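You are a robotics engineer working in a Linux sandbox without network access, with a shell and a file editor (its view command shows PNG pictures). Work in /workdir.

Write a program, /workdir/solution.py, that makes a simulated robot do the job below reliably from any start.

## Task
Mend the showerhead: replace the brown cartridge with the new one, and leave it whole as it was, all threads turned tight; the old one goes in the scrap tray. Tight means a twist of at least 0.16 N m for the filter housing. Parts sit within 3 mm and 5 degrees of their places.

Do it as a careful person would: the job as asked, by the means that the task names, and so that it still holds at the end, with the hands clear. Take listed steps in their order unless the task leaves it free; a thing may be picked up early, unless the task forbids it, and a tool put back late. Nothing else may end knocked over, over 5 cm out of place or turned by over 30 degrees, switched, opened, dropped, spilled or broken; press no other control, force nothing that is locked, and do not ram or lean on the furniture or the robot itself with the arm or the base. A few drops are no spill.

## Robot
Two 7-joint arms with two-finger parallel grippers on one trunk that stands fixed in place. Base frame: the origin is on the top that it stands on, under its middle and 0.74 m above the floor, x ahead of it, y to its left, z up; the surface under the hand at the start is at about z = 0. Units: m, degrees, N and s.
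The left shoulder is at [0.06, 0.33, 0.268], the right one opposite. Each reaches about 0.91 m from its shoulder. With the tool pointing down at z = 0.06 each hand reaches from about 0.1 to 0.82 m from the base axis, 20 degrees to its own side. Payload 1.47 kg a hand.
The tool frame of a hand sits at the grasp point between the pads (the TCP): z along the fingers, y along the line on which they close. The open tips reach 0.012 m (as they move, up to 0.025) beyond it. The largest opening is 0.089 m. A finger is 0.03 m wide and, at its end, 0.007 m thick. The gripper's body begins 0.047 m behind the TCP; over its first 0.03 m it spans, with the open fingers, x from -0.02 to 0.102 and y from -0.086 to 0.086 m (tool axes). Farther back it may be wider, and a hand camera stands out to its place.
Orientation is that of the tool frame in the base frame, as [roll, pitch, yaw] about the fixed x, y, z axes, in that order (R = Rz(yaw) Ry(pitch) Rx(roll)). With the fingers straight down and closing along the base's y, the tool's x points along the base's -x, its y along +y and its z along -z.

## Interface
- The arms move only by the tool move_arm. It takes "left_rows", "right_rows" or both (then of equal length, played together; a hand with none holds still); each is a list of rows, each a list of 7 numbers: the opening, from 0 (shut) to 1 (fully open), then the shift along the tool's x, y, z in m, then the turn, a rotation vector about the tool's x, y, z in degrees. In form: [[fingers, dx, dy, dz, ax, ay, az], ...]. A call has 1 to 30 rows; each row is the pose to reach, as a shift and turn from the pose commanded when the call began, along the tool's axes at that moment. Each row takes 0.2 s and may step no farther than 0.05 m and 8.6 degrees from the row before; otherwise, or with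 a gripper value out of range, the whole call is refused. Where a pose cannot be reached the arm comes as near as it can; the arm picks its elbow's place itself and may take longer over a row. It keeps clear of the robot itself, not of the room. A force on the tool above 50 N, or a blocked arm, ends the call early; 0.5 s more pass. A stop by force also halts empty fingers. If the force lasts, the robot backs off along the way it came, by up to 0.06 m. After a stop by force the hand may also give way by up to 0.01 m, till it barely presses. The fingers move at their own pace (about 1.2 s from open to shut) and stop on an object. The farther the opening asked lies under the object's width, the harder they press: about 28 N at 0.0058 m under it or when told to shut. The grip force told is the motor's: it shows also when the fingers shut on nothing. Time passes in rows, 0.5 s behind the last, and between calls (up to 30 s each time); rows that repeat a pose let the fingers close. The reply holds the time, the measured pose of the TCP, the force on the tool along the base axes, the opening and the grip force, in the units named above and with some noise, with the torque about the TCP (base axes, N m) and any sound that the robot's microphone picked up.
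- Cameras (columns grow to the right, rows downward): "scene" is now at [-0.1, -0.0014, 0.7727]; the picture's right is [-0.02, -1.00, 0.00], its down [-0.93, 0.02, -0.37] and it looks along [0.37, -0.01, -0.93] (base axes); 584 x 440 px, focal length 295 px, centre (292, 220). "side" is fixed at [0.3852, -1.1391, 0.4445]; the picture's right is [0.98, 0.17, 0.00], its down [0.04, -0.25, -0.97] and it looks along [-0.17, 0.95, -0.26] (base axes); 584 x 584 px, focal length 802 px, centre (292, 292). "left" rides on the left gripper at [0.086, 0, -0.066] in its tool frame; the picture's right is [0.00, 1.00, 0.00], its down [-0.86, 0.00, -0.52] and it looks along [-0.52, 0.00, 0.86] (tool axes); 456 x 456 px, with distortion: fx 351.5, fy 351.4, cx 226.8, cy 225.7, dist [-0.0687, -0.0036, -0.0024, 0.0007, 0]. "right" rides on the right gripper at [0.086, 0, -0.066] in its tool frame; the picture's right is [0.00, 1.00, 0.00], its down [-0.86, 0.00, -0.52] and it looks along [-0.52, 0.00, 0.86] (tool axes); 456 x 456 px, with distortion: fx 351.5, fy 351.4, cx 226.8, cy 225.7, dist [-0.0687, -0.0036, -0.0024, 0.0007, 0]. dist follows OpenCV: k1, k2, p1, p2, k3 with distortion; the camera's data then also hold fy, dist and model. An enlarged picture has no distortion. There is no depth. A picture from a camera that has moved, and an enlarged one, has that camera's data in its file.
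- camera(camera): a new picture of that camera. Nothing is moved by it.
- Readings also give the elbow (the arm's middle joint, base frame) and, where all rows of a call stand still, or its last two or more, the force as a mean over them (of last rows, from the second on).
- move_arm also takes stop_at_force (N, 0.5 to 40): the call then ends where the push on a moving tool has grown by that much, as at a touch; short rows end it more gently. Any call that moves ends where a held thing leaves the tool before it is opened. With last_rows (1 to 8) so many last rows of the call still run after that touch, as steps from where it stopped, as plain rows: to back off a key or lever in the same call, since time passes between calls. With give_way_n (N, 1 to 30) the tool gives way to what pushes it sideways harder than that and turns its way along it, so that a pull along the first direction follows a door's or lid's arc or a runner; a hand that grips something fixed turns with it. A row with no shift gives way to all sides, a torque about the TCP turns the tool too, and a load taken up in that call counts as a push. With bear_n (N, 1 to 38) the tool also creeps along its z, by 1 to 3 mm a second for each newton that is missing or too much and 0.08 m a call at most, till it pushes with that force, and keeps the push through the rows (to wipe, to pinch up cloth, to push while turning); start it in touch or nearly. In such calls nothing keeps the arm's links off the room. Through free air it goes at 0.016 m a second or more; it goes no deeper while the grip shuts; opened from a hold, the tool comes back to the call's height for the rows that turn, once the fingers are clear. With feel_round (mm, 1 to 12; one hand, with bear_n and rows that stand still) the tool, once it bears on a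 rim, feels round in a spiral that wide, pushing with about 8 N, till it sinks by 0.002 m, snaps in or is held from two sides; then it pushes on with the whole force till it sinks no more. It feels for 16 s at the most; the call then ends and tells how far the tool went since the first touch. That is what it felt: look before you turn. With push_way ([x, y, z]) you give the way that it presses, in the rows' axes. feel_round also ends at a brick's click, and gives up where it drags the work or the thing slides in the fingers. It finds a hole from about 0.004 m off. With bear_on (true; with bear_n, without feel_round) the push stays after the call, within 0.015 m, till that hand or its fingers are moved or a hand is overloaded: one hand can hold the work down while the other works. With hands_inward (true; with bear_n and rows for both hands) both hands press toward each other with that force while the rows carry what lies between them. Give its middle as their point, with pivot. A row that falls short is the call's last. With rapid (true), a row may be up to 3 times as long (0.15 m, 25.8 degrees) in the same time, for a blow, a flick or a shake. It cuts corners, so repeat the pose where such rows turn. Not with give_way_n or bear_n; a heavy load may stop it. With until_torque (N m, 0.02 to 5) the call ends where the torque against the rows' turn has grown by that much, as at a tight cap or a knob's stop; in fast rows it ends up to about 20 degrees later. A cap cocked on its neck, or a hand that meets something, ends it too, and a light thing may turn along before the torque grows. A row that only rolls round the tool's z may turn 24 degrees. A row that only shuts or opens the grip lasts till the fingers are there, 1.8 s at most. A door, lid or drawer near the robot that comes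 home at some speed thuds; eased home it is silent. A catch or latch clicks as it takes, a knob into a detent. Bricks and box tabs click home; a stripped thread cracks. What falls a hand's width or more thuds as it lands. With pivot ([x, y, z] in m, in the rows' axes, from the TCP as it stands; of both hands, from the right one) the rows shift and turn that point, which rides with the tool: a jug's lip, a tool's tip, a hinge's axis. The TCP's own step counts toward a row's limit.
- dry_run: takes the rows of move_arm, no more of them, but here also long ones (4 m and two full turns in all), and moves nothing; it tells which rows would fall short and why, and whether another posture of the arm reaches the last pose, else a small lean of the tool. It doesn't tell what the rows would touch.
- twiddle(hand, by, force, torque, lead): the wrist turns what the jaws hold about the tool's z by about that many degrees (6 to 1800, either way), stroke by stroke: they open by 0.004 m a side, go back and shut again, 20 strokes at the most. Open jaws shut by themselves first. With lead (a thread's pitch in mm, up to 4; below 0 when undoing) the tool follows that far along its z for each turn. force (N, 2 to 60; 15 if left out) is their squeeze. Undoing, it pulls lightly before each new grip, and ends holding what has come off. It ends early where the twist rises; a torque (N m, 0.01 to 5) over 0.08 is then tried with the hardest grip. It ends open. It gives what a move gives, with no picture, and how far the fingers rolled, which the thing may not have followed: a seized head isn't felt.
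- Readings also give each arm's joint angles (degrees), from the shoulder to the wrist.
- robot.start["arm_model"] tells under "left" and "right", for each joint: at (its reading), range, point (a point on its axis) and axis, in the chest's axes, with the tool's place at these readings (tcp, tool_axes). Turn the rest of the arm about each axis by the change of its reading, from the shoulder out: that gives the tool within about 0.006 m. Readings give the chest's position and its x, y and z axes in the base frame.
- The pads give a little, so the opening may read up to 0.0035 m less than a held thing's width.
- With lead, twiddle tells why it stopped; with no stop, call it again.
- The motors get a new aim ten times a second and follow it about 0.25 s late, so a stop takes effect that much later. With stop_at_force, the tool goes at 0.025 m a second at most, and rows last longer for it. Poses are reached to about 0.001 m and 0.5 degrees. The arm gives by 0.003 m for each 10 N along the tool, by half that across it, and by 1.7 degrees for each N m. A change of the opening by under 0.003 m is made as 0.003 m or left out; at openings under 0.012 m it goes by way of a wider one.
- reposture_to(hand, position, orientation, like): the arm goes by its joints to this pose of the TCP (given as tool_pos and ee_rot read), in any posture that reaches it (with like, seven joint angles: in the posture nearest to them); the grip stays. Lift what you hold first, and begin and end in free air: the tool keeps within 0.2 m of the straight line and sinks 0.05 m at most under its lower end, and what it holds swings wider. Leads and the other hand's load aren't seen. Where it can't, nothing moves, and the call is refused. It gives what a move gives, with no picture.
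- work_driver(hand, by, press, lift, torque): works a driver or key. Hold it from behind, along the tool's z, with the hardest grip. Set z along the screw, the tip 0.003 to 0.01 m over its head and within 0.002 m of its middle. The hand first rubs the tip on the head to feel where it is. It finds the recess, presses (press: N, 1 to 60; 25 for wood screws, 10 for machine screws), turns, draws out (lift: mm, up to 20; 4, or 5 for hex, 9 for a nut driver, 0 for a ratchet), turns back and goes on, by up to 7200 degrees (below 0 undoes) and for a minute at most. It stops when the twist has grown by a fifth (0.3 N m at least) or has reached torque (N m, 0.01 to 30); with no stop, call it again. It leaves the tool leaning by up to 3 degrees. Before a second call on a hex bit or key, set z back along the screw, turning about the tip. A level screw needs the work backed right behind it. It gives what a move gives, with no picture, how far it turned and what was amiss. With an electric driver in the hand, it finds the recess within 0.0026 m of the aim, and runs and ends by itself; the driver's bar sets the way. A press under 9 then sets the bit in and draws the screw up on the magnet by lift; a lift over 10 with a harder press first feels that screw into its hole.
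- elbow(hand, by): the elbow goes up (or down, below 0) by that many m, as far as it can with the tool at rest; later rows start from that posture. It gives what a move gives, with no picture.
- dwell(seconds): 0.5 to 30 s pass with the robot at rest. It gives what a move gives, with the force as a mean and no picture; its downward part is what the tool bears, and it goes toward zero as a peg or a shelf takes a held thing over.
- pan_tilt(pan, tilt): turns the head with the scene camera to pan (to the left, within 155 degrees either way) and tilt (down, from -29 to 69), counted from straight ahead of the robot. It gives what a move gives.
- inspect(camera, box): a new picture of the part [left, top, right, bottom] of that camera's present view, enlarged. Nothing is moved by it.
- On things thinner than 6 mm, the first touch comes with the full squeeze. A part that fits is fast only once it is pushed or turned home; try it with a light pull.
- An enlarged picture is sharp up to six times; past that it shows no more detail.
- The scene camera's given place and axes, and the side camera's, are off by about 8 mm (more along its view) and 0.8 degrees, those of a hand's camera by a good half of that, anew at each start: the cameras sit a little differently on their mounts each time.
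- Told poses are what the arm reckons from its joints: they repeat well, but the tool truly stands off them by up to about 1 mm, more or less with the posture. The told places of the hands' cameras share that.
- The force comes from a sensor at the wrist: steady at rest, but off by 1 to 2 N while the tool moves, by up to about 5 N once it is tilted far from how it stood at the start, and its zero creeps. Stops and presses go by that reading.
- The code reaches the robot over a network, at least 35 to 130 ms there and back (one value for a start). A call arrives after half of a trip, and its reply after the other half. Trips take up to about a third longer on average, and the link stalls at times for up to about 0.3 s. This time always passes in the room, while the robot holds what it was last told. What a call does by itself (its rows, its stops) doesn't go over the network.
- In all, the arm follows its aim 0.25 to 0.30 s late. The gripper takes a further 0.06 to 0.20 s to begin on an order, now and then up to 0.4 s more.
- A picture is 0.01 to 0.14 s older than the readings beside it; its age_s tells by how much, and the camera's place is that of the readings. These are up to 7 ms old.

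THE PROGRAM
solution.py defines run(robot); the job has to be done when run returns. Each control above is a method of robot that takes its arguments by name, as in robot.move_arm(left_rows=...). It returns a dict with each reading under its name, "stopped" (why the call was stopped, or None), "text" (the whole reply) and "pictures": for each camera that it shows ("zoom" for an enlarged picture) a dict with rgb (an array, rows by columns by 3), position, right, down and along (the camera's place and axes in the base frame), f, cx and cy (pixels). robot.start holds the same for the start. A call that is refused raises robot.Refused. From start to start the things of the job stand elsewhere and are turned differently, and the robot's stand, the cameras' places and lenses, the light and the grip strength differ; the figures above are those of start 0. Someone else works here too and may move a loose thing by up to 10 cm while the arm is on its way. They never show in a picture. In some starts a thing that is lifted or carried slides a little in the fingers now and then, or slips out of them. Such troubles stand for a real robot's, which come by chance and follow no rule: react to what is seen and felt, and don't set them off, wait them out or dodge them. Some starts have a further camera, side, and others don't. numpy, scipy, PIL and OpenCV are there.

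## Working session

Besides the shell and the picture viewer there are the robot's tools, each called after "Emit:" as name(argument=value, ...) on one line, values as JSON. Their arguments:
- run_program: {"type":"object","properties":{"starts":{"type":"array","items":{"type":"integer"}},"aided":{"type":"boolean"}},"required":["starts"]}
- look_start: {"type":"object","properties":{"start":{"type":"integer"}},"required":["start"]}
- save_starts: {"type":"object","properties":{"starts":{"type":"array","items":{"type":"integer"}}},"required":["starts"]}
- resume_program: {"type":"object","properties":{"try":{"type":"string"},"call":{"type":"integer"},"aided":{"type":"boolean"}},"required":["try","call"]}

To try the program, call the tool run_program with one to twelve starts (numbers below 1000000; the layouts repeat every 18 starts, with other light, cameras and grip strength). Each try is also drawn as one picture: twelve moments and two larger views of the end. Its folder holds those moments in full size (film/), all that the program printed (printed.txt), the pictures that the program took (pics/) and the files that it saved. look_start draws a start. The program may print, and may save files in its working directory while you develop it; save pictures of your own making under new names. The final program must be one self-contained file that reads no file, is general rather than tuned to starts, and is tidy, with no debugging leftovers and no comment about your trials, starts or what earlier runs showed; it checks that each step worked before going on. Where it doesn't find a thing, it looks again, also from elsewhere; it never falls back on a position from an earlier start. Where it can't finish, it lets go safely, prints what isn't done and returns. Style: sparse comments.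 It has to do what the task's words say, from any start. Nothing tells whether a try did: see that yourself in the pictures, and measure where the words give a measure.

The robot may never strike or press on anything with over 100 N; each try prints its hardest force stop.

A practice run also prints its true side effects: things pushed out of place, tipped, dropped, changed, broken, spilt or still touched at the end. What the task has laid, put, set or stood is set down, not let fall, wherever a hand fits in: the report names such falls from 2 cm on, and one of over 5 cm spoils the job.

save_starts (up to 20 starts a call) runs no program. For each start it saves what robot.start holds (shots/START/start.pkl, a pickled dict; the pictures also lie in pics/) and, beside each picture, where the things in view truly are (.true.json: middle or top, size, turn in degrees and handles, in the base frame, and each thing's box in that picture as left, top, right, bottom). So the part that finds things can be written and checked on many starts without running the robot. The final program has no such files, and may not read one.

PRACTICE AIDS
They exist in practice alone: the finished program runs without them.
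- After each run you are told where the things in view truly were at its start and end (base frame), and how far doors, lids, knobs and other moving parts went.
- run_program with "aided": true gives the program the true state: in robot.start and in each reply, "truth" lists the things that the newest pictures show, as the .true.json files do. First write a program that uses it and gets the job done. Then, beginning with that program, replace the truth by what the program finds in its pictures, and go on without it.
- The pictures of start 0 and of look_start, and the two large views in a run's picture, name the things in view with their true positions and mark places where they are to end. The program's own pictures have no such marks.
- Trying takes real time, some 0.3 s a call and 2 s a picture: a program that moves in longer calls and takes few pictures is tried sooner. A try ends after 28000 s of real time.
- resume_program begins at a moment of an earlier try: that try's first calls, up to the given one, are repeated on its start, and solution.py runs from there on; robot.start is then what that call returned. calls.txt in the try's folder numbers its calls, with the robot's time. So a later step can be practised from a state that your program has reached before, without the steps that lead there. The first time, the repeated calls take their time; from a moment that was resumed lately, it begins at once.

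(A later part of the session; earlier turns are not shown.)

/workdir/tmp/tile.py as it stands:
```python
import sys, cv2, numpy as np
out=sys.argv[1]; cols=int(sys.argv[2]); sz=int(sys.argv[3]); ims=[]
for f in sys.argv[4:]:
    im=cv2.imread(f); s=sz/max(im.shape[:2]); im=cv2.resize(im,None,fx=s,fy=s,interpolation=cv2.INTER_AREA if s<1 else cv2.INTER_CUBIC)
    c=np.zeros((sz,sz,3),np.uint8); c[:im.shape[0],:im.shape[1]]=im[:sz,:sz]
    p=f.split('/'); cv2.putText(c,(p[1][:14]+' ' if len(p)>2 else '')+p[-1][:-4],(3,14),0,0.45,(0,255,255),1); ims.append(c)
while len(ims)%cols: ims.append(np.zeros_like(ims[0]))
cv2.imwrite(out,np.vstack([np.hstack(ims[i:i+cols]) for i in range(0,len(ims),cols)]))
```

```bash
cd /workdir; cat > dev/kin.py <<'E'
import numpy as np, math
from scipy.spatial.transform import Rotation as Rot
def rot(axis, deg):
    x,y,z=axis; a=math.radians(deg); K=np.array([[0,-z,y],[z,0,-x],[-y,x,0]])
    return np.eye(3)+math.sin(a)*K+(1-math.cos(a))*K@K
class Kin:
    def __init__(s,m,chest):
        P=np.array(m['point'])+chest; A=np.array(m['axis']); A/=np.linalg.norm(A,axis=1)[:,None]; t=np.array(m['tcp'])+chest; T=np.array(m['tool_axes']).T
        for i in range(7):
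            R=rot(A[i],-m['at'][i]); o=P[i].copy()
            P[i+1:]=(P[i+1:]-o)@R.T+o; A[i+1:]=A[i+1:]@R.T; t=R@(t-o)+o; T=R@T
        s.P,s.A,s.t,s.T=P,A,t,T; s.lim=np.array(m['range']); s.sh=P[0]
    def frames(s,q):
        R=np.eye(3); o=np.zeros(3); out=[]
        for i in range(7):
            Ri=rot(s.A[i],q[i]); o=R@(s.P[i]-Ri@s.P[i])+o; R=R@Ri; out.append((R,o))
        return out
    def fk(s,q):
        R,o=s.frames(q)[-1]; return R@s.t+o,R@s.T
# link, a, b, radius; zero posture, from the shoulder
CAPS=[(0,(0,0,0),(0,0.07,0),0.047),
(1,(0,0.075,0),(0,0.075,0.11),0.047),(1,(0,0.07,0.12),(0,0,0.14),0.047),(1,(0,0,0.14),(0,0,0.22),0.045),
(2,(0,0,0.22),(0.0525,0,0.293),0.045),(2,(0.0525,0,0.293),(0.0525,-0.06,0.293),0.045),
(3,(0.0525,-0.07,0.293),(-0.025,-0.06,0.38),0.043),(3,(-0.025,-0.06,0.38),(-0.025,0,0.42),0.043),
(4,(-0.025,0,0.42),(-0.025,0,0.6355),0.042),(5,(-0.025,0,0.6355),(-0.101,0,0.6355),0.042),(5,(-0.101,0,0.6355),(-0.101,0,0.73),0.04)]
E
cat > tmp/ov.py <<'E'
import sys; sys.path.insert(0,'dev')
from kin import *
import pickle, cv2
ims=[]
for s,cam in((0,'side'),(3,'side'),(8,'side'),(0,'scene'),(2,'scene'),(11,'scene')):
    d=pickle.load(open(f'shots/{s}/start.pkl','rb')); c=d['pictures'][cam]; im=c['rgb'][:,:,::-1].copy()
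    for h in('left','right'):
        k=Kin(d['arm_model'][h],np.array(d['chest position'])); F=k.frames(d[h+'_joint angles'])
        for l,a,b,r in CAPS:
            m=np.zeros(im.shape[:2],np.uint8)
            for f in np.linspace(0,1,12):
                p=F[l][0]@(k.sh+np.array(a)*(1-f)+np.array(b)*f)+F[l][1]; v=p-c['position']; z=v@c['along']
                if z>0.05: cv2.circle(m,(int(c['cx']+c['f']*(v@c['right'])/z),int(c['cy']+c['f']*(v@c['down'])/z)),int(c['f']*r/z),255,-1)
            cv2.drawContours(im,cv2.findContours(m,0,1)[0],-1,[(255,0,0),(0,0,255),(0,160,0),(255,0,255),(0,200,255),(255,255,0)][l],1)
    ims.append(im)
cv2.imwrite('tmp/t.png',np.vstack([np.hstack(ims[:3]),np.hstack(ims[3:])]))
E
python3 tmp/ov.py
```

```text
(no output)
```

View /workdir/tmp/t.png

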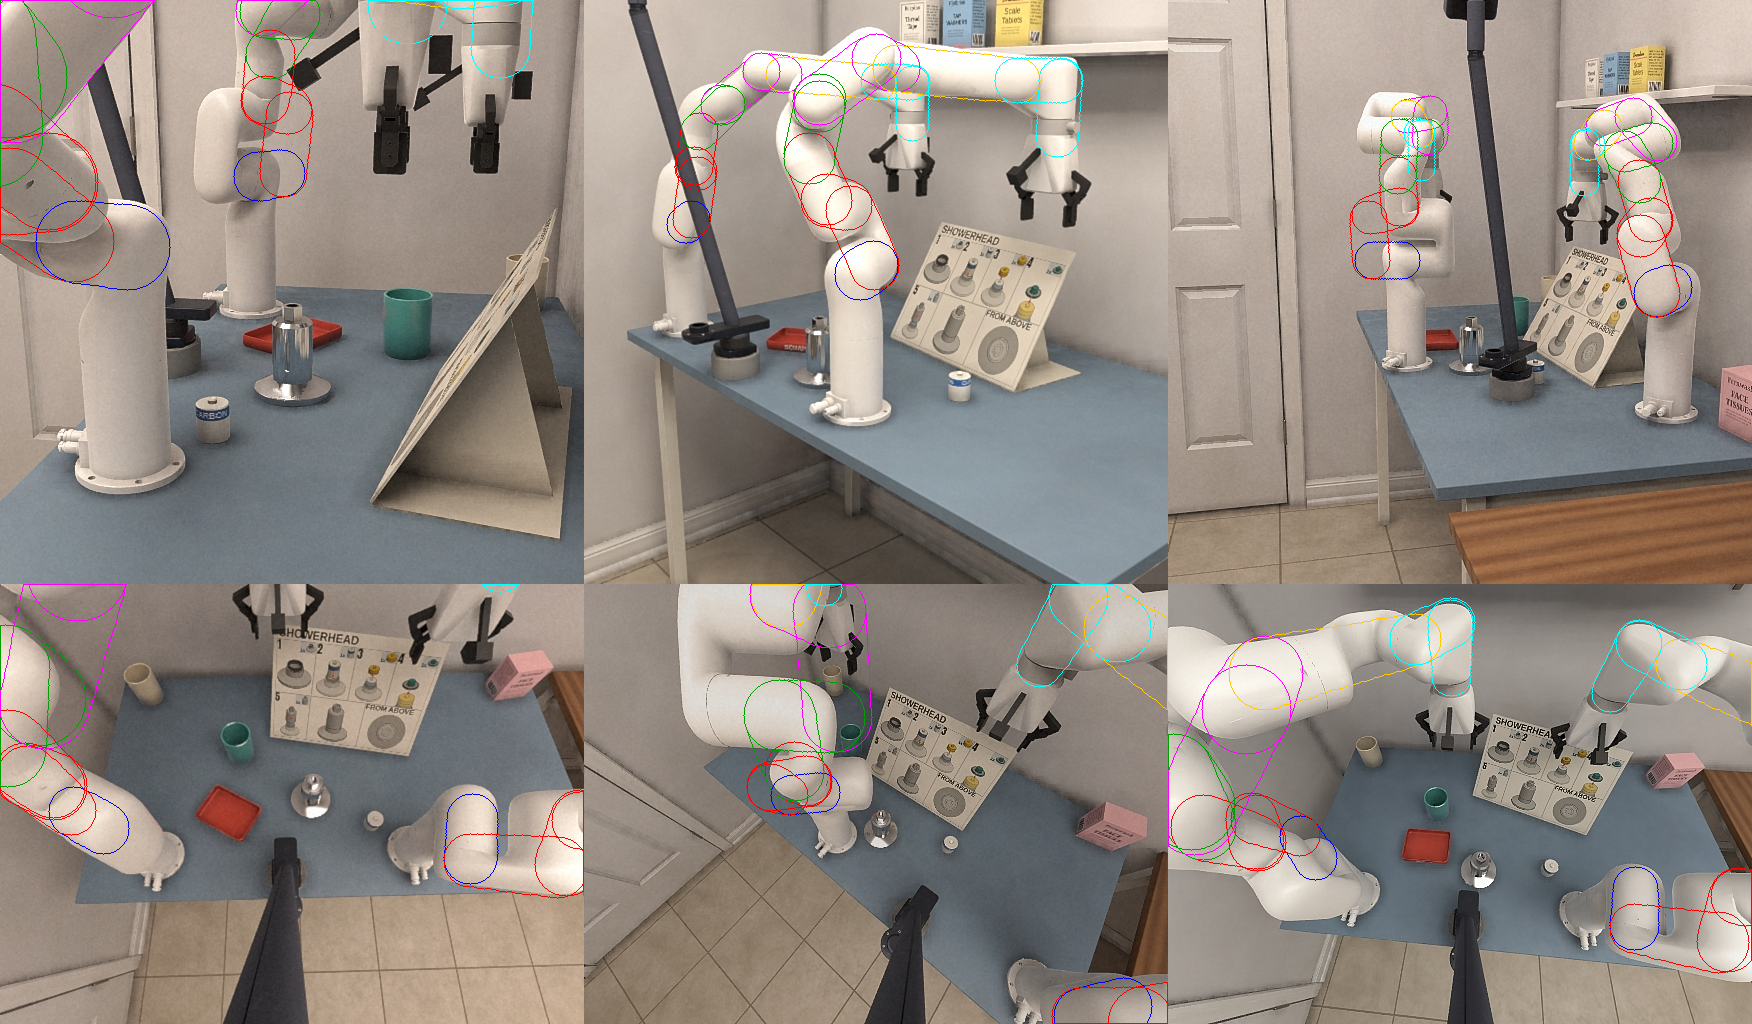

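```bash
cd /workdir; python3 - <<'E'
s=open('dev/kin.py').read()
i=s.index('CAPS=')
s=s[:i]+'''CAPS=[(0,(0,0,0),(0,0.07,0),0.048),
(1,(0,0.075,0),(0,0.075,0.11),0.05),(1,(0,0.07,0.12),(0,0,0.12),0.048),(1,(0,0,0.12),(0,0,0.22),0.048),
(2,(0,0,0.22),(0.0525,0,0.293),0.048),(2,(0.0525,0,0.293),(0.0525,-0.08,0.293),0.047),
(3,(0.0525,-0.08,0.293),(-0.025,-0.08,0.39),0.045),(3,(-0.025,-0.08,0.39),(-0.025,0,0.40),0.045),
(4,(-0.025,0,0.40),(-0.025,0,0.53),0.044),(4,(-0.025,0,0.53),(-0.025,0.04,0.6355),0.04),(5,(-0.025,0,0.6355),(-0.101,0,0.6355),0.042),(5,(-0.101,0,0.62),(-0.101,0,0.73),0.04)]
HAND=[((0,-0.012,-0.13),(0,-0.012,-0.08),0.038),((0,0.012,-0.13),(0,0.012,-0.08),0.038),((0.09,0,-0.07),(0.04,0,-0.11),0.018),((-0.052,0,-0.1),(-0.052,0,-0.125),0.015),
((0,0.07,-0.06),(0,0.05,-0.09),0.016),((0,-0.07,-0.06),(0,-0.05,-0.09),0.016),((0,0.052,0),(0,0.055,-0.05),0.016),((0,-0.052,0),(0,-0.055,-0.05),0.016)]
FIX=[((0.06,0.33,0),(0.06,0.33,0.268),0.047),((0.06,-0.33,0),(0.06,-0.33,0.268),0.047),((0,0,0.02),(0,0,0.04),0.048),((-0.05,0,0.1),(0.05,0,0.1),0.025),((0,0,0.1),(-0.12,0,0.72),0.018)]
'''
open('dev/kin.py','w').write(s)
s=open('tmp/ov.py').read()
s=s.replace("for l,a,b,r in CAPS:","sg=np.array([1,-1 if h=='left' else 1,1]); tp,tR=k.fk(d[h+'_joint angles']); w=lambda l,a:F[l][0]@(k.sh+sg*a)+F[l][1]\n        for l,a,b,r in [(l,w(l,a),w(l,b),r) for l,a,b,r in CAPS]+[(2,tp+tR@a,tp+tR@b,r) for a,b,r in HAND]+[(4,a,b,r) for a,b,r in FIX]:").replace("p=F[l][0]@(k.sh+np.array(a)*(1-f)+np.array(b)*f)+F[l][1]","p=np.array(a)*(1-f)+np.array(b)*f").replace("((0,'side'),(3,'side'),(8,'side'),(0,'scene'),(2,'scene'),(11,'scene'))","((0,'side'),(3,'side'),(6,'side'),(1,'scene'),(2,'scene'),(11,'scene'))")
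open('tmp/ov.py','w').write(s)
E
python3 tmp/ov.py
```

```text
(no output)
```

View /workdir/tmp/t.png

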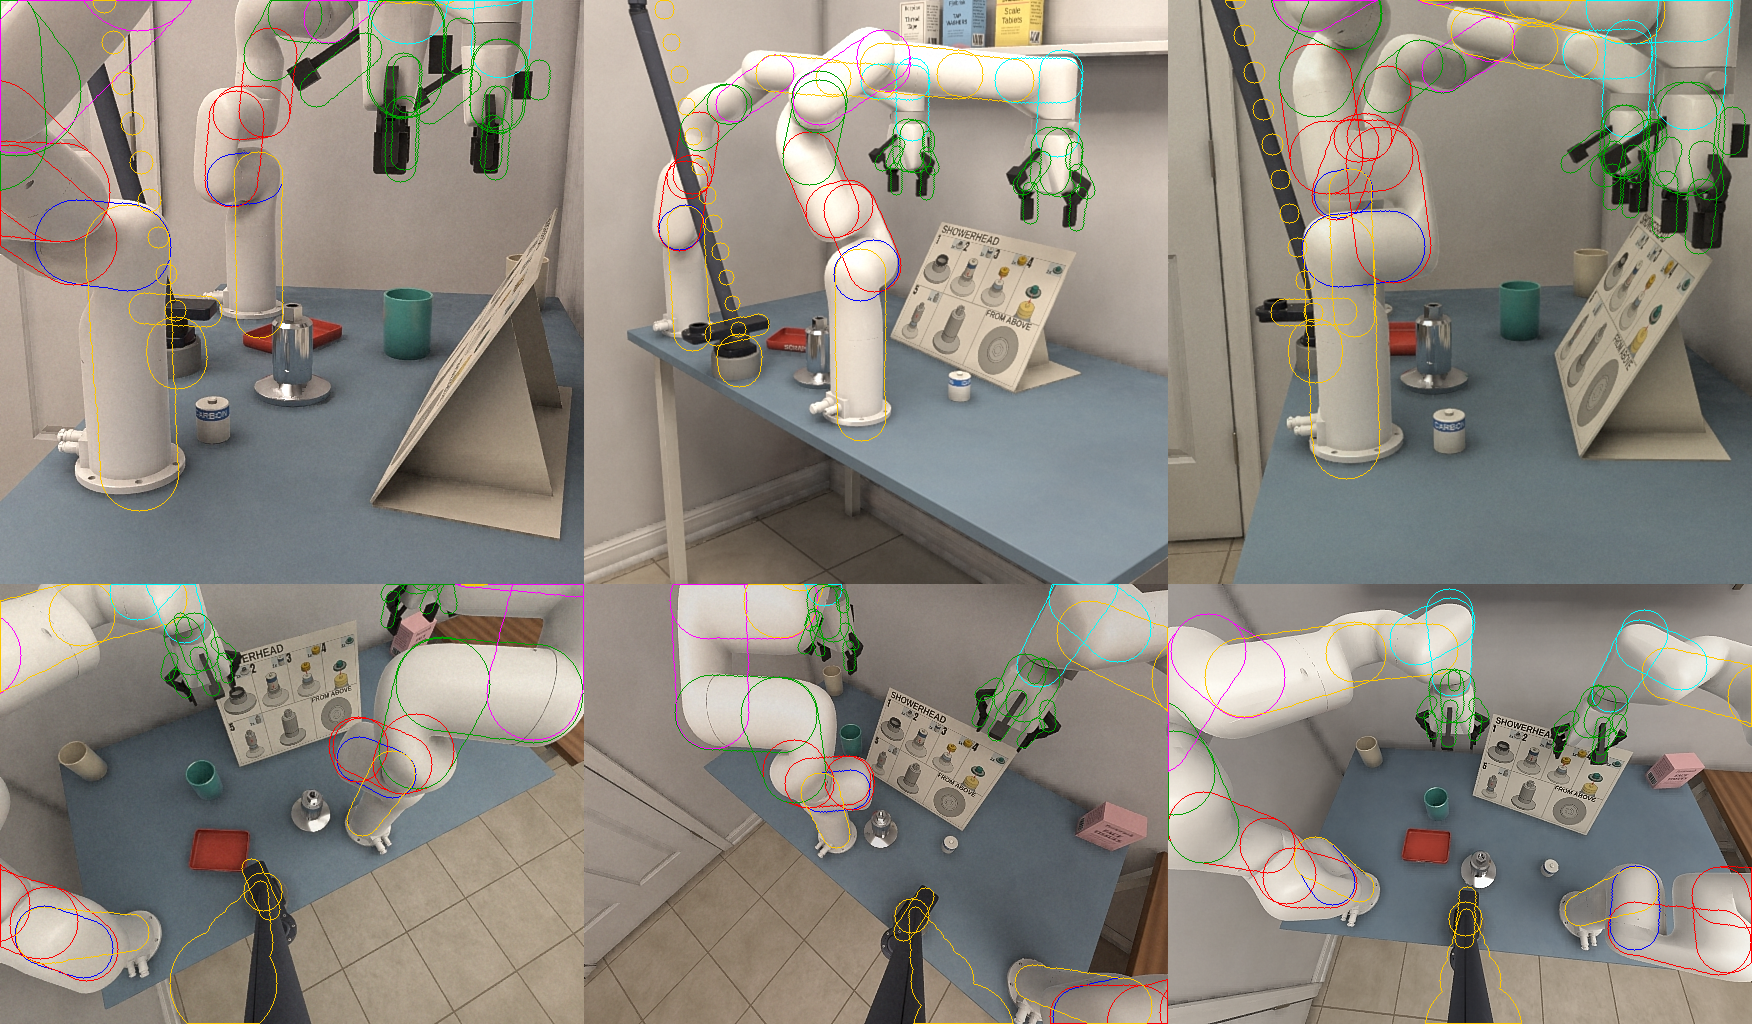

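```bash
cd /workdir; cat > dev/elib.py <<'E'
import numpy as np, pickle, math
from scipy.spatial.transform import Rotation as Rot
np.set_printoptions(precision=4, suppress=True, linewidth=160)
def down(psi):
    c,s=math.cos(math.radians(psi)),math.sin(math.radians(psi))
    return np.array([[c,s,0],[s,-c,0],[0,0,-1.]])
class Bot:
    def __init__(s,robot,h='left'):
        s.r=robot; s.st=dict(robot.start); s.h=h; s.open=min(1,s.st[h+'_finger_gap']/0.089) if s.st[h+'_grip_force']<5 else 0
        s.p,s.R=s.pose(); s.psi=math.degrees(math.atan2(s.R[1,0],s.R[0,0]))%360; s.last=s.st
    def call(s,name,**k):
        r=getattr(s.r,name)(**k); s.st.update(r); s.last=r; return r
    def pose(s): return np.array(s.st[s.h+'_tool_pos']),Rot.from_euler('xyz',s.st[s.h+'_ee_rot'],degrees=True).as_matrix()
    def F(s): return np.array(s.st[s.h+'_force'])
    def go(s,p=None,psi=None,step=0.03,astep=8,z=None,**k):
        p=s.p.copy() if p is None else np.array(p,float); psi=s.psi if psi is None else psi
        if z is not None: p[2]=z
        n=max(1,int(np.ceil(max(np.linalg.norm(p-s.p)/step,abs(psi-s.psi)/astep))))
        W=[(s.p+(p-s.p)*i/n,s.psi+(psi-s.psi)*i/n) for i in range(1,n+1)]
        for j in range(0,n,20):
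            w=W[j:j+20]; rows=[[s.open,*map(float,s.R.T@(a-s.p)),*map(float,Rot.from_matrix(s.R.T@down(b)).as_rotvec(degrees=True))] for a,b in w]
            r=s.call('move_arm',**{s.h+'_rows':rows},**k)
            if r['stopped']:
                m,R=s.pose(); d=w[-1][0]-s.p; da=w[-1][1]-s.psi
                if abs(da)>5: f=((math.degrees(math.atan2(R[1,0],R[0,0]))-s.psi-da/2+180)%360-180+da/2)/da
                else: f=(m-s.p)@d/(d@d)
                s.p=s.p+f*d; s.psi+=f*da; s.R=down(s.psi); return r
            s.p,s.psi=w[-1]; s.R=down(s.psi)
        return r
    def grip(s,gap):
        s.open=float(np.clip(gap/0.089,0,1)); return s.call('move_arm',**{s.h+'_rows':[[s.open,0,0,0,0,0,0]]*2})
    def truth(s,name):
        for t in s.st['truth']:
            if t['name']==name: return t
    def say(s,tag='',names=None):
        t=s.st; h=s.h
        tr=' | '.join(f"{x['name'][:3]} {x['centre']} y{x['yaw']:.0f} t{x['tilt']}" for x in t.get('truth',[]) if 'centre' in x and x['name'][:3] in (names or ()))
        snd=[l for l in s.last['text'].split('\n') if not l.startswith(('left_','right_','chest','head pan','time_s','stopped in','taken')) and 'joints allow' not in l]
        print(tag,t[h+'_tool_pos'],'%.0f'%s.psi,'F',t[h+'_force'],'Tz',t[h+'_ft_torque'][2],'g',t[h+'_finger_gap'],round(t[h+'_grip_force']),(s.last['stopped'] or '')[:70],snd or '',tr)
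    def cam(s): return s.call('camera',camera=s.h)['pictures'][s.h]
    def zoom(s,cam,p,half):
        c=s.call('camera',camera=cam)['pictures'][cam]
        d=np.array(p)-c['position']; z=d@c['along']; u=c['cx']+c['f']*(d@c['right'])/z; v=c['cy']+c['f']*(d@c['down'])/z; w=half*c['f']/z
        H,W=c['rgb'].shape[:2]
        return s.call('inspect',camera=cam,box=[int(max(0,u-w)),int(max(0,v-w)),int(min(W,u+w)),int(min(H,v+w))])
    def press(s,f,n=3):
        for i in range(n):
            F=s.F(); s.go(s.p+np.array([F[0]*0.00012,F[1]*0.00012,np.clip((F[2]-f)*0.0002,-0.003,0.003)]))
E
cat > dev/e4.py <<'E'
def run(robot):
    b=Bot(robot); N=('spr','fil')
    c=np.array(b.truth('spray head')['centre'][:2])
    b.go([*c,0.33],240); b.go(z=0.16); b.grip(0.075); b.go(z=0.098,step=0.01); b.grip(0); b.say('grip',N)
    p0=b.p.copy()
    for i in range(4): b.press(20,1); b.say('press',N)
    for i in range(4): b.go(psi=b.psi+5); b.say('turn',N)
    b.press(0,3); b.say('rel',N); b.grip(0.07); b.go([*c,0.098],240)
    tot=20
    for i in range(9):
        b.grip(0)
        n=1 if i<7 else 6
        for k in range(n):
            b.go(b.p+[0,0,0.001/n],b.psi+120/n); tot+=120/n; b.say('un %d'%tot,N)
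        b.grip(0.07); b.go(psi=240,astep=8)
    b.grip(0)
    for k in range(8):
        b.go(b.p+[0,0,0.000125],b.psi+15); tot+=15; b.say('un %d'%tot,N)
    for k in range(5):
        b.go(b.p+[0,0,0.001]); b.say('pull',N)
E
cat dev/elib.py dev/e4.py > solution.py
```

```text
(no output)
```

Emit:
run_program(starts=[0], aided=true)

```text
start 0: the program ran to its end; ended at 136 s after 78 calls; force stops 0; side effects: sf housing is still touched; picture: runs/006_start0/film.png
truly, at the start (base frame, m): spray head middle [0.208, -0.071, 0.028], turned -42.0 degrees; new cartridge middle [0.134, -0.234, 0.027], turned -86.0 degrees; filter housing middle [0.208, -0.071, 0.088], turned -42.0 degrees; scrap tray top [0.171, 0.155, 0.004], turned -120.0 degrees; leaflet middle [0.475, -0.182, 0.133], turned -101.0 degrees; pen pot middle [0.365, 0.13, 0.05], turned -97.0 degrees
truly, at the end (base frame, m): spray head middle [0.207, -0.071, 0.028], turned 31.0 degrees; new cartridge middle [0.134, -0.234, 0.027], turned -86.0 degrees; filter housing middle [0.207, -0.071, 0.102], turned 98.0 degrees; scrap tray top [0.171, 0.155, 0.004], turned -120.0 degrees; scrap tray middle [0.171, 0.155, 0.011], turned -120.0 degrees; pen pot middle [0.365, 0.13, 0.05], turned -97.0 degrees; leaflet middle [0.475, -0.182, 0.133], turned -101.0 degrees
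040 [0.2081, -0.071, 0.1064] 300 F [0.1, -0.3, -1.9] Tz -0.01 g 0.0573 27   spr [0.207, -0.071, 0.028] y-27 t0 | fil [0.207, -0.071, 0.097] y-82 t0
un 1060 [0.2078, -0.0713, 0.1068] 320 F [0.1, 0.2, -1.9] Tz 0.0 g 0.0573 28   spr [0.207, -0.071, 0.029] y-9 t0 | fil [0.207, -0.071, 0.097] y-62 t0
un 1080 [0.2073, -0.0712, 0.1071] 340 F [0.3, -0.3, -1.9] Tz 0.0 g 0.0573 28   spr [0.206, -0.071, 0.029] y8 t0 | fil [0.207, -0.071, 0.097] y-42 t0
un 1100 [0.2075, -0.0708, 0.1065] 360 F [0.2, 0.0, -2.0] Tz 0.0 g 0.0573 27   spr [0.207, -0.071, 0.028] y28 t0 | fil [0.207, -0.071, 0.097] y-22 t0
un 1115 [0.2078, -0.072, 0.1079] 255 F [-2.1, -1.1, 0.0] Tz -0.01 g 0.0573 27   spr [0.207, -0.072, 0.028] y29 t0 | fil [0.207, -0.072, 0.097] y-7 t0
un 1130 [0.2081, -0.0703, 0.1082] 270 F [1.0, 2.1, 1.0] Tz 0.0 g 0.0573 27   spr [0.208, -0.07, 0.028] y31 t0 | fil [0.208, -0.07, 0.097] y8 t0
un 1145 [0.2079, -0.0708, 0.1084] 285 F [0.2, 1.9, 1.3] Tz -0.04 g 0.0573 27   spr [0.207, -0.071, 0.028] y31 t0 | fil [0.207, -0.071, 0.097] y23 t0
un 1160 [0.2081, -0.0712, 0.1086] 300 F [0.1, 0.1, -0.2] Tz 0.0 g 0.0573 27   spr [0.207, -0.071, 0.028] y31 t0 | fil [0.207, -0.071, 0.097] y38 t0
un 1175 [0.2081, -0.0713, 0.1085] 315 F [-0.3, -0.2, 0.0] Tz 0.01 g 0.0573 27   spr [0.207, -0.071, 0.028] y31 t0 | fil [0.207, -0.071, 0.097] y53 t0
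un 1190 [0.2081, -0.0712, 0.1085] 330 F [0.0, 0.4, 0.2] Tz 0.0 g 0.0573 27   spr [0.208, -0.071, 0.028] y31 t0 | fil [0.207, -0.071, 0.097] y68 t0
un 1205 [0.2081, -0.0711, 0.1085] 345 F [0.1, 0.0, 0.1] Tz 0.0 g 0.0573 27   spr [0.208, -0.071, 0.028] y31 t0 | fil [0.207, -0.071, 0.097] y83 t0
un 1220 [0.2081, -0.0713, 0.1087] 360 F [0.0, 0.1, 0.2] Tz 0.0 g 0.0573 28   spr [0.208, -0.071, 0.028] y31 t0 | fil [0.207, -0.071, 0.097] y98 t0
pull [0.2081, -0.0712, 0.1091] 360 F [0.1, 0.0, -0.3] Tz 0.0 g 0.0573 27   spr [0.207, -0.071, 0.028] y31 t0 | fil [0.207, -0.071, 0.098] y98 t0
pull [0.2082, -0.0714, 0.1102] 360 F [0.2, 0.3, -0.5] Tz 0.0 g 0.0573 27   spr [0.207, -0.071, 0.028] y31 t0 | fil [0.207, -0.071, 0.099] y98 t0
pull [0.208, -0.0713, 0.1109] 360 F [0.2, 0.2, -0.4] Tz 0.0 g 0.0573 27   spr [0.207, -0.071, 0.028] y31 t0 | fil [0.207, -0.071, 0.1] y98 t0
pull [0.2081, -0.0712, 0.1124] 360 F [0.1, -0.1, -0.6] Tz 0.0 g 0.0573 27   spr [0.207, -0.071, 0.028] y31 t0 | fil [0.207, -0.071, 0.101] y98 t0
pull [0.2083, -0.0713, 0.1131] 360 F [0.1, 0.1, -0.9] Tz 0.0 g 0.0573 27   spr [0.207, -0.071, 0.028] y31 t0 | fil [0.207, -0.071, 0.102] y98 t0
```

```bash
cd /workdir; d=$(ls -d runs/* | tail -1); head -30 $d/printed.txt | cut -c1-200; tail -1 $d/calls.txt
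```

```text
grip [0.2085, -0.071, 0.0982] 240 F [2.9, -0.5, -0.3] Tz 0.0 g 0.0563 28   spr [0.208, -0.071, 0.028] y-42 t0 | fil [0.208, -0.071, 0.088] y-42 t0
press [0.2086, -0.0711, 0.0981] 240 F [0.1, 3.1, 7.0] Tz 0.03 g 0.0563 27   spr [0.208, -0.071, 0.028] y-42 t0 | fil [0.208, -0.071, 0.088] y-42 t0
press [0.2087, -0.0712, 0.0981] 240 F [-0.9, 5.4, 11.8] Tz 0.04 g 0.0563 27   spr [0.208, -0.071, 0.028] y-42 t0 | fil [0.208, -0.071, 0.088] y-42 t0
press [0.2086, -0.0712, 0.0981] 240 F [0.0, 5.2, 15.1] Tz 0.01 g 0.0563 28   spr [0.208, -0.071, 0.028] y-42 t0 | fil [0.208, -0.071, 0.088] y-42 t0
press [0.2086, -0.0712, 0.0981] 240 F [-0.1, 3.9, 16.2] Tz 0.03 g 0.0563 27   spr [0.208, -0.071, 0.028] y-42 t0 | fil [0.208, -0.071, 0.088] y-42 t0
turn [0.2086, -0.0713, 0.0981] 245 F [0.3, 4.5, 16.6] Tz -0.32 g 0.0563 28   spr [0.208, -0.071, 0.028] y-42 t0 | fil [0.208, -0.071, 0.088] y-38 t0
turn [0.2086, -0.0713, 0.0981] 250 F [0.2, 4.6, 16.6] Tz -0.27 g 0.0563 28   spr [0.208, -0.071, 0.028] y-42 t0 | fil [0.208, -0.071, 0.088] y-33 t0
turn [0.2086, -0.0713, 0.0981] 255 F [0.2, 4.3, 16.5] Tz -0.22 g 0.0563 28   spr [0.208, -0.071, 0.028] y-42 t0 | fil [0.208, -0.071, 0.088] y-28 t0
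turn [0.2087, -0.0713, 0.0982] 260 F [-0.1, 4.3, 16.6] Tz -0.16 g 0.0563 28   spr [0.208, -0.071, 0.028] y-42 t0 | fil [0.208, -0.071, 0.088] y-23 t0
rel [0.2087, -0.0711, 0.0983] 260 F [0.6, -2.6, 2.9] Tz -0.03 g 0.0563 27   spr [0.208, -0.071, 0.028] y-42 t0 | fil [0.208, -0.071, 0.088] y-23 t0
un 140 [0.208, -0.0705, 0.0997] 360 F [0.0, 0.1, 0.2] Tz -0.01 g 0.0576 28   spr [0.207, -0.071, 0.028] y-41 t0 | fil [0.207, -0.071, 0.089] y97 t0
un 260 [0.2075, -0.0705, 0.0997] 360 F [0.0, 0.2, 0.0] Tz -0.04 g 0.0579 27   spr [0.207, -0.071, 0.028] y-40 t0 | fil [0.207, -0.071, 0.09] y-143 t0
un 380 [0.2078, -0.0707, 0.1006] 360 F [-0.1, 0.3, 0.1] Tz 0.0 g 0.0573 27   spr [0.207, -0.071, 0.028] y-40 t0 | fil [0.207, -0.071, 0.091] y-23 t0
un 500 [0.2074, -0.0706, 0.1018] 360 F [0.2, -0.3, 0.3] Tz -0.01 g 0.0576 28   spr [0.207, -0.071, 0.028] y-40 t0 | fil [0.207, -0.071, 0.092] y97 t0
un 620 [0.2077, -0.0706, 0.1028] 360 F [-0.3, -0.2, 0.2] Tz 0.01 g 0.0579 27   spr [0.207, -0.071, 0.028] y-40 t0 | fil [0.207, -0.071, 0.093] y-143 t0
un 740 [0.2078, -0.0705, 0.1041] 360 F [-0.1, -0.2, -0.1] Tz 0.0 g 0.0573 27   spr [0.207, -0.071, 0.028] y-40 t0 | fil [0.207, -0.071, 0.094] y-23 t0
un 860 [0.2076, -0.0705, 0.1046] 360 F [-0.2, -0.2, 0.3] Tz -0.04 g 0.0576 27   spr [0.207, -0.071, 0.028] y-40 t0 | fil [0.207, -0.071, 0.095] y98 t0
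un 880 [0.2074, -0.0706, 0.1053] 260 F [-0.5, -0.1, 0.3] Tz -0.01 g 0.0579 27   spr [0.207, -0.071, 0.028] y-40 t0 | fil [0.207, -0.071, 0.095] y118 t0
un 900 [0.2075, -0.0706, 0.1055] 280 F [0.1, 0.1, 0.1] Tz 0.03 g 0.0579 27   spr [0.207, -0.071, 0.028] y-40 t0 | fil [0.207, -0.071, 0.095] y138 t0
un 920 [0.2074, -0.0707, 0.1057] 300 F [-0.4, -0.1, 0.1] Tz -0.01 g 0.0579 28   spr [0.207, -0.071, 0.028] y-40 t0 | fil [0.207, -0.071, 0.096] y158 t0
un 940 [0.2074, -0.0707, 0.1058] 320 F [-0.2, 0.2, -0.3] Tz -0.01 g 0.0579 27   spr [0.207, -0.071, 0.028] y-40 t0 | fil [0.207, -0.071, 0.096] y178 t0
un 960 [0.2075, -0.0707, 0.106] 340 F [-0.3, 0.0, 0.1] Tz -0.01 g 0.0579 28   spr [0.207, -0.071, 0.028] y-40 t0 | fil [0.207, -0.071, 0.096] y-162 t0
un 980 [0.2075, -0.0706, 0.1062] 360 F [-0.2, -0.3, 0.2] Tz -0.01 g 0.0579 28   spr [0.207, -0.071, 0.028] y-40 t0 | fil [0.207, -0.071, 0.096] y-142 t0
un 1000 [0.2073, -0.0708, 0.106] 260 F [-0.2, 0.0, -0.1] Tz 0.01 g 0.0573 27   spr [0.207, -0.07, 0.028] y-40 t0 | fil [0.207, -0.07, 0.096] y-123 t0
un 1020 [0.2074, -0.0705, 0.1062] 280 F [0.2, -0.2, 0.0] Tz 0.04 g 0.0573 26   spr [0.207, -0.07, 0.028] y-40 t0 | fil [0.207, -0.07, 0.096] y-102 t0
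un 1040 [0.2081, -0.071, 0.1064] 300 F [0.1, -0.3, -1.9] Tz -0.01 g 0.0573 27   spr [0.207, -0.071, 0.028] y-27 t0 | fil [0.207, -0.071, 0.097] y-82 t0
un 1060 [0.2078, -0.0713, 0.1068] 320 F [0.1, 0.2, -1.9] Tz 0.0 g 0.0573 28   spr [0.207, -0.071, 0.029] y-9 t0 | fil [0.207, -0.071, 0.097] y-62 t0
un 1080 [0.2073, -0.0712, 0.1071] 340 F [0.3, -0.3, -1.9] Tz 0.0 g 0.0573 28   spr [0.206, -0.071, 0.029] y8 t0 | fil [0.207, -0.071, 0.097] y-42 t0
un 1100 [0.2075, -0.0708, 0.1065] 360 F [0.2, 0.0, -2.0] Tz 0.0 g 0.0573 27   spr [0.207, -0.071, 0.028] y28 t0 | fil [0.207, -0.071, 0.097] y-22 t0
un 1115 [0.2078, -0.072, 0.1079] 255 F [-2.1, -1.1, 0.0] Tz -0.01 g 0.0573 27   spr [0.207, -0.072, 0.028] y29 t0 | fil [0.207, -0.072, 0.097] y-7 t0
78 135.9 s move_arm
```

```bash
cd /workdir; cat > dev/e5.py <<'E'
def run(robot):
    b=Bot(robot); b.psi=360; b.R=down(360); A=('spr','fil','vit','str','bro','new')
    def setdown(z,N):
        b.go(z=z+0.006,step=0.02); b.go(z=z-0.004,step=0.002,stop_at_force=2); b.say('set',N)
    c=b.p[:2].copy()
    b.go(z=0.185,step=0.01); b.say('up',A)
    H=[0.28,0.03]; V=[0.29,-0.17]
    b.go([*H,0.185],300); setdown(0.058,('fil',)); b.grip(0.08); b.go(z=0.17)
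    c=np.array(b.truth('vitamin cartridge')['centre'][:2]); b.grip(0.06)
    b.go([*c,0.15],300); b.cam(); b.go(z=0.0985,step=0.01); b.zoom('side',[*c,0.08],0.06); b.grip(0.038); b.say('grip',A); b.zoom('side',[*c,0.08],0.06); b.cam()
    for i in range(4): b.go(b.p+[0,0,0.002]); b.say('lift',('vit','str','bro'))
    b.go(z=0.125,step=0.01); b.cam(); b.go([*V,0.125],300); b.cam(); setdown(0.0265,('vit','str')); b.zoom('side',[*V,0.02],0.05); b.grip(0.06); b.go(z=0.13)
    b.go([*c,0.13]); b.cam(); b.go(z=0.082,step=0.01); b.grip(0.038); b.say('grip',A); b.zoom('side',[*c,0.08],0.06)
    for i in range(4): b.go(b.p+[0,0,0.002]); b.say('lift',('spr','bro'))
    b.go(z=0.15,step=0.01); b.say('up',('spr','bro')); b.cam(); b.go([0.171,0.155,0.15]); setdown(0.062,('bro',)); b.grip(0.06); b.go(z=0.15)
    b.go([*c,0.15]); b.cam(); b.go(z=0.11); b.cam(); robot.inspect(camera='left',box=[130,120,330,320]); b.go(z=0.15)
    n=np.array(b.truth('new cartridge')['centre'][:2]); b.go([*n,0.15],380); b.cam(); b.go(z=0.045,step=0.01); b.grip(0.038); b.say('grip',('new',)); b.go(z=0.14,step=0.01); b.cam()
    b.go([*c,0.14],300); b.go(z=0.115); b.say('over',A)
E
cat dev/elib.py dev/e5.py > solution.py
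```

```text
(no output)
```

Emit:
resume_program(try="006_start0", call=78, aided=true)

```text
start 0: the program crashed; ended at 147 s after 6 calls; force stops 0; side effects: none; picture: runs/007_start0/film.png
truly, at the start (base frame, m): spray head middle [0.208, -0.071, 0.028], turned -42.0 degrees; new cartridge middle [0.134, -0.234, 0.027], turned -86.0 degrees; filter housing middle [0.208, -0.071, 0.088], turned -42.0 degrees; scrap tray top [0.171, 0.155, 0.004], turned -120.0 degrees; leaflet middle [0.475, -0.182, 0.133], turned -101.0 degrees; pen pot middle [0.365, 0.13, 0.05], turned -97.0 degrees
truly, at the end (base frame, m): spray head middle [0.207, -0.071, 0.028], turned 31.0 degrees; new cartridge middle [0.134, -0.234, 0.027], turned -86.0 degrees; vitamin cartridge middle [0.208, -0.071, 0.084], turned 31.0 degrees; strainer middle [0.208, -0.071, 0.098], turned 31.0 degrees; filter housing middle [0.278, 0.03, 0.044], turned 38.0 degrees; brown cartridge middle [0.208, -0.071, 0.051], turned 31.0 degrees; scrap tray top [0.171, 0.155, 0.004], turned -120.0 degrees; pen pot middle [0.365, 0.13, 0.05], turned -97.0 degrees; scrap tray middle [0.171, 0.155, 0.011], turned -120.0 degrees; leaflet middle [0.475, -0.182, 0.133], turned -101.0 degrees
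up [0.2076, -0.0708, 0.1857] 360 F [0.2, -0.1, -0.8] Tz 0.0 g 0.0573 27   spr [0.207, -0.071, 0.028] y31 t0 | new [0.134, -0.234, 0.027] y-86 t0 | fil [0.207, -0.071, 0.174] y98 t0
set [0.2791, 0.0299, 0.055] 300 F [0.1, 0.2, 0.6] Tz 0.0 g 0.0573 27   fil [0.278, 0.03, 0.044] y38 t0
Traceback (most recent call last):
  File "solution.py", line 57, in run
    c=np.array(b.truth('vitamin cartridge')['centre'][:2]); b.grip(0.06)
               ~~~~~~~~~~~~~~~~~~~~~~~~~~~~^^^^^^^^^^
TypeError: 'NoneType' object is not subscriptable
```

```bash
cd /workdir; d=$(ls -d runs/* | tail -1); echo $d; head -8 $d/printed.txt | cut -c1-300; tail -1 $d/calls.txt;  python3 tmp/tile.py tmp/t.png 5 380 $(ls $d/pics/*.png | grep -v -e /000_ -e _side -e _scene -e _right| tail -15)
```

```text
runs/007_start0
up [0.2076, -0.0708, 0.1857] 360 F [0.2, -0.1, -0.8] Tz 0.0 g 0.0573 27   spr [0.207, -0.071, 0.028] y31 t0 | new [0.134, -0.234, 0.027] y-86 t0 | fil [0.207, -0.071, 0.174] y98 t0
set [0.2791, 0.0299, 0.055] 300 F [0.1, 0.2, 0.6] Tz 0.0 g 0.0573 27   fil [0.278, 0.03, 0.044] y38 t0
Traceback (most recent call last):
  File "solution.py", line 57, in run
84 146.9 s move_armls: cannot access 'runs/007_start0/pics/*.png': No such file or directory
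Traceback (most recent call last):
  File "/workdir/tmp/tile.py", line 8, in <module>
    cv2.imwrite(out,np.vstack([np.hstack(ims[i:i+cols]) for i in range(0,len(ims),cols)]))
                    ~~~~~~~~~^^^^^^^^^^^^^^^^^^^^^^^^^^^^^^^^^^^^^^^^^^^^^^^^^^^^^^^^^^^^
ValueError: need at least one array to concatenate
```

View /workdir/tmp/t.png

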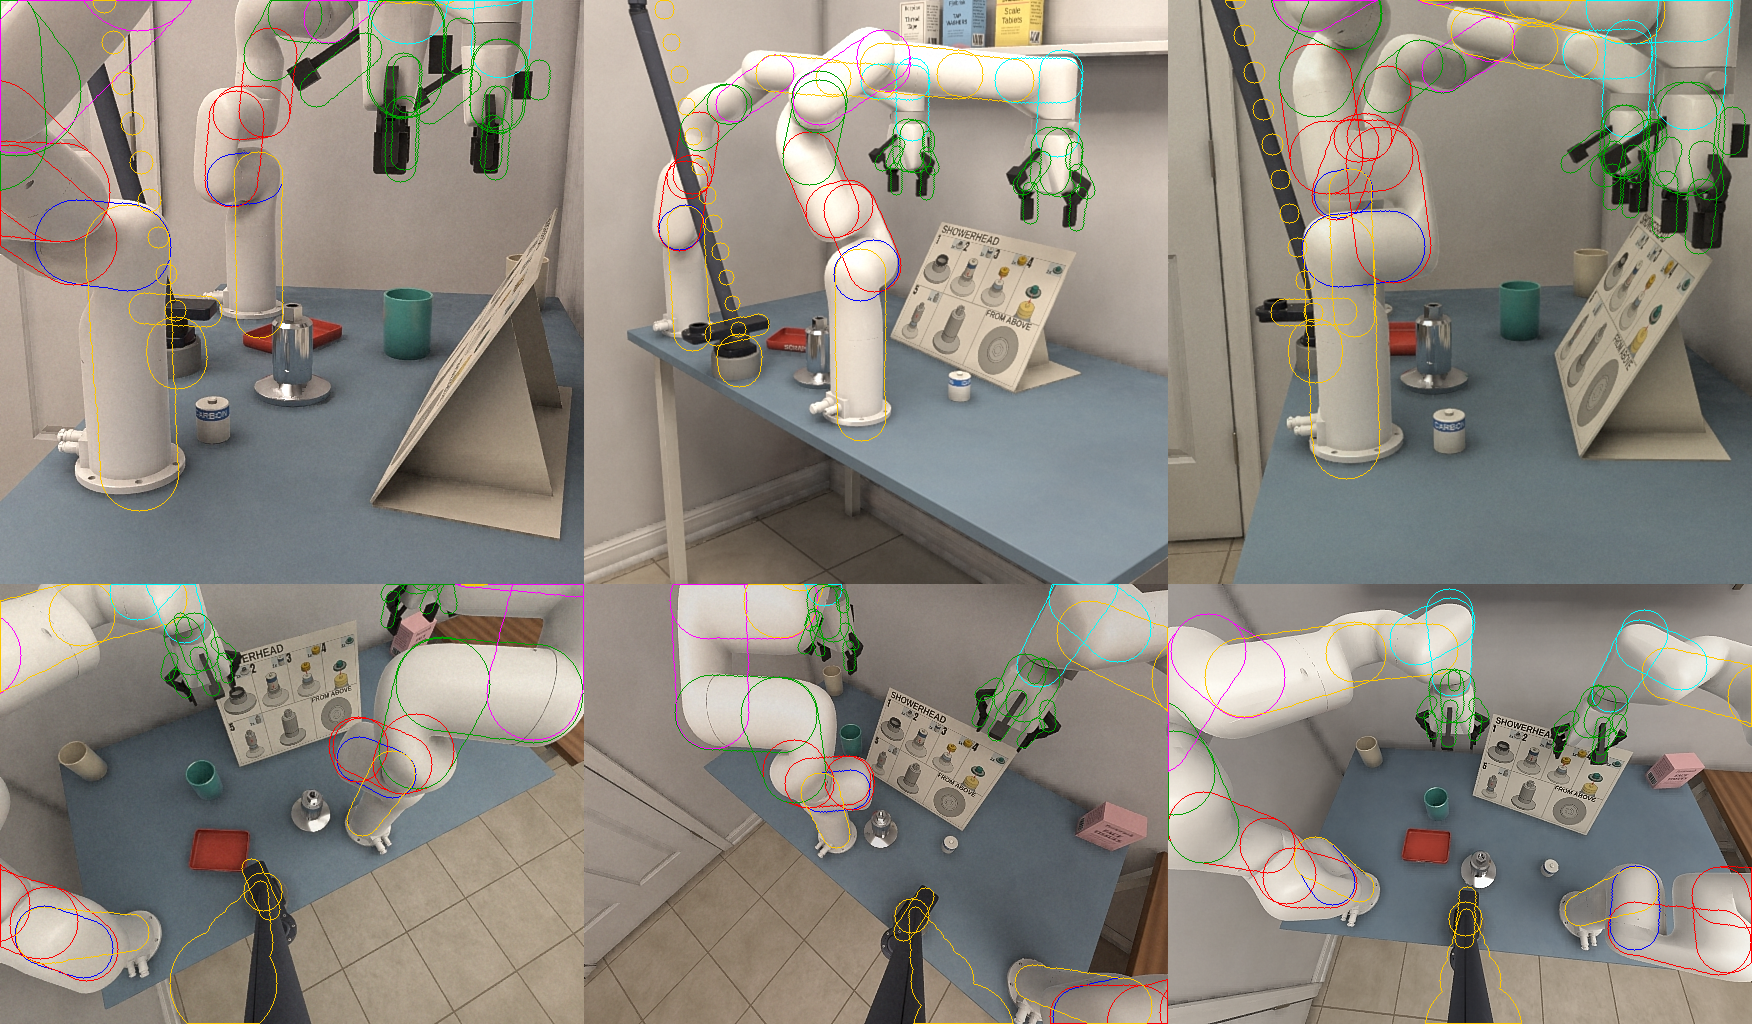

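```bash
cd /workdir; sed -i "s/c=np.array(b.truth('vitamin cartridge')\['centre'\]\[:2\]);/c=np.array([0.2077,-0.071]);/; s/n=np.array(b.truth('new cartridge')\['centre'\]\[:2\]);/n=np.array([0.134,-0.234]);/; s/setdown(0.058/setdown(0.055/" dev/e5.py; cat dev/elib.py dev/e5.py > solution.py
```

```text
(no output)
```

Emit:
resume_program(try="006_start0", call=78, aided=true)

```text
start 0: the program ran to its end; ended at 201 s after 61 calls; force stops 1, the hardest at 50 N; side effects: sf carbon is still touched; picture: runs/008_start0/film.png
truly, at the start (base frame, m): spray head middle [0.208, -0.071, 0.028], turned -42.0 degrees; new cartridge middle [0.134, -0.234, 0.027], turned -86.0 degrees; filter housing middle [0.208, -0.071, 0.088], turned -42.0 degrees; scrap tray top [0.171, 0.155, 0.004], turned -120.0 degrees; leaflet middle [0.475, -0.182, 0.133], turned -101.0 degrees; pen pot middle [0.365, 0.13, 0.05], turned -97.0 degrees
truly, at the end (base frame, m): spray head middle [0.173, 0.151, 0.048], turned 31.0 degrees; new cartridge middle [0.218, -0.07, 0.098], turned -166.0 degrees; vitamin cartridge middle [0.288, -0.171, 0.012], turned 31.0 degrees; strainer middle [0.288, -0.171, 0.026], turned 31.0 degrees; filter housing middle [0.279, 0.03, 0.044], turned 38.0 degrees; brown cartridge middle [0.173, 0.15, 0.071], turned 31.0 degrees; scrap tray top [0.173, 0.152, 0.004], turned -120.0 degrees; scrap tray middle [0.173, 0.152, 0.011], turned -120.0 degrees; pen pot middle [0.365, 0.13, 0.05], turned -97.0 degrees; leaflet middle [0.475, -0.182, 0.133], turned -101.0 degrees
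bro [0.207, -0.071, 0.051] y31 t0
lift [0.2071, -0.0708, 0.1019] 300 F [-0.3, 0.0, -0.2] Tz 0.0 g 0.0416 18   vit [0.207, -0.071, 0.088] y31 t0 | str [0.207, -0.071, 0.102] y31 t0 | bro [0.207, -0.071, 0.051] y31 t0
lift [0.2072, -0.071, 0.1041] 300 F [-0.1, -0.2, 0.0] Tz 0.0 g 0.0416 19   vit [0.207, -0.071, 0.09] y31 t0 | str [0.207, -0.071, 0.104] y31 t0 | bro [0.207, -0.071, 0.051] y31 t0
lift [0.2073, -0.0711, 0.1062] 300 F [0.2, 0.1, -0.3] Tz -0.01 g 0.0416 19   vit [0.207, -0.071, 0.092] y31 t0 | str [0.207, -0.071, 0.106] y31 t0 | bro [0.207, -0.071, 0.051] y31 t0
set [0.2891, -0.1701, 0.026] 300 F [-0.2, 0.0, 0.5] Tz 0.01 g 0.0416 18 stopped in row 6 (left hand): the force on the tool changed by as much  vit [0.289, -0.171, 0.012] y31 t0 | str [0.289, -0.171, 0.026] y31 t0
grip [0.2072, -0.0705, 0.0823] 300 F [2.2, 0.4, -0.3] Tz 0.0 g 0.0416 18   spr [0.207, -0.071, 0.028] y31 t0 | new [0.134, -0.234, 0.027] y-86 t0 | vit [0.288, -0.171, 0.012] y31 t0 | str [0.288, -0.171, 0.026] y31 t0 | fil [0.279, 0.03, 0.044] y38 t0 | bro [0.207, -0.071, 0.051] y31 t0
lift [0.2065, -0.0699, 0.0826] 300 F [0.0, 0.1, -3.7] Tz 0.0 g 0.0416 18   spr [0.207, -0.07, 0.028] y31 t0 | bro [0.206, -0.07, 0.051] y31 t0
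lift [0.2069, -0.0711, 0.0844] 300 F [-0.1, -0.1, -3.9] Tz 0.0 g 0.0416 17   spr [0.207, -0.071, 0.03] y31 t0 | bro [0.207, -0.072, 0.053] y31 t0
lift [0.2068, -0.0706, 0.0868] 300 F [0.1, 0.1, -3.2] Tz 0.0 g 0.0416 17   spr [0.207, -0.071, 0.033] y31 t0 | bro [0.207, -0.071, 0.056] y31 t0
lift [0.2068, -0.071, 0.0896] 300 F [0.0, 0.6, -3.6] Tz -0.01 g 0.0416 18   spr [0.207, -0.071, 0.035] y31 t0 | bro [0.206, -0.071, 0.058] y31 t0
up [0.2065, -0.0709, 0.1506] 300 F [0.0, -0.2, -4.0] Tz -0.01 g 0.0416 18   spr [0.207, -0.071, 0.096] y31 t0 | bro [0.206, -0.071, 0.119] y31 t0
set [0.1724, 0.1508, 0.1005] 300 F [-0.3, 0.5, -2.5] Tz 0.0 g 0.0416 15 stopped in row 2 (left hand): the force on the tool changed by as much ['stops so far: 1, the hardest at 50 N'] bro [0.172, 0.151, 0.071] y31 t1
grip [0.1392, -0.2324, 0.0452] 380 F [0.0, 0.0, 0.7] Tz 0.0 g 0.0406 18  ['stops so far: 1, the hardest at 50 N'] new [0.134, -0.234, 0.027] y-86 t0
over [0.2211, -0.0745, 0.1156] 300 F [0.1, -0.1, -0.3] Tz 0.01 g 0.0406 18  ['stops so far: 1, the hardest at 50 N'] spr [0.173, 0.151, 0.048] y31 t0 | new [0.218, -0.07, 0.098] y-166 t0 | vit [0.288, -0.171, 0.012] y31 t0 | str [0.288, -0.171, 0.026] y31 t0 | fil [0.279, 0.03, 0.044] y38 t0 | bro [0.173, 0.15, 0.071] y31 t1
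```

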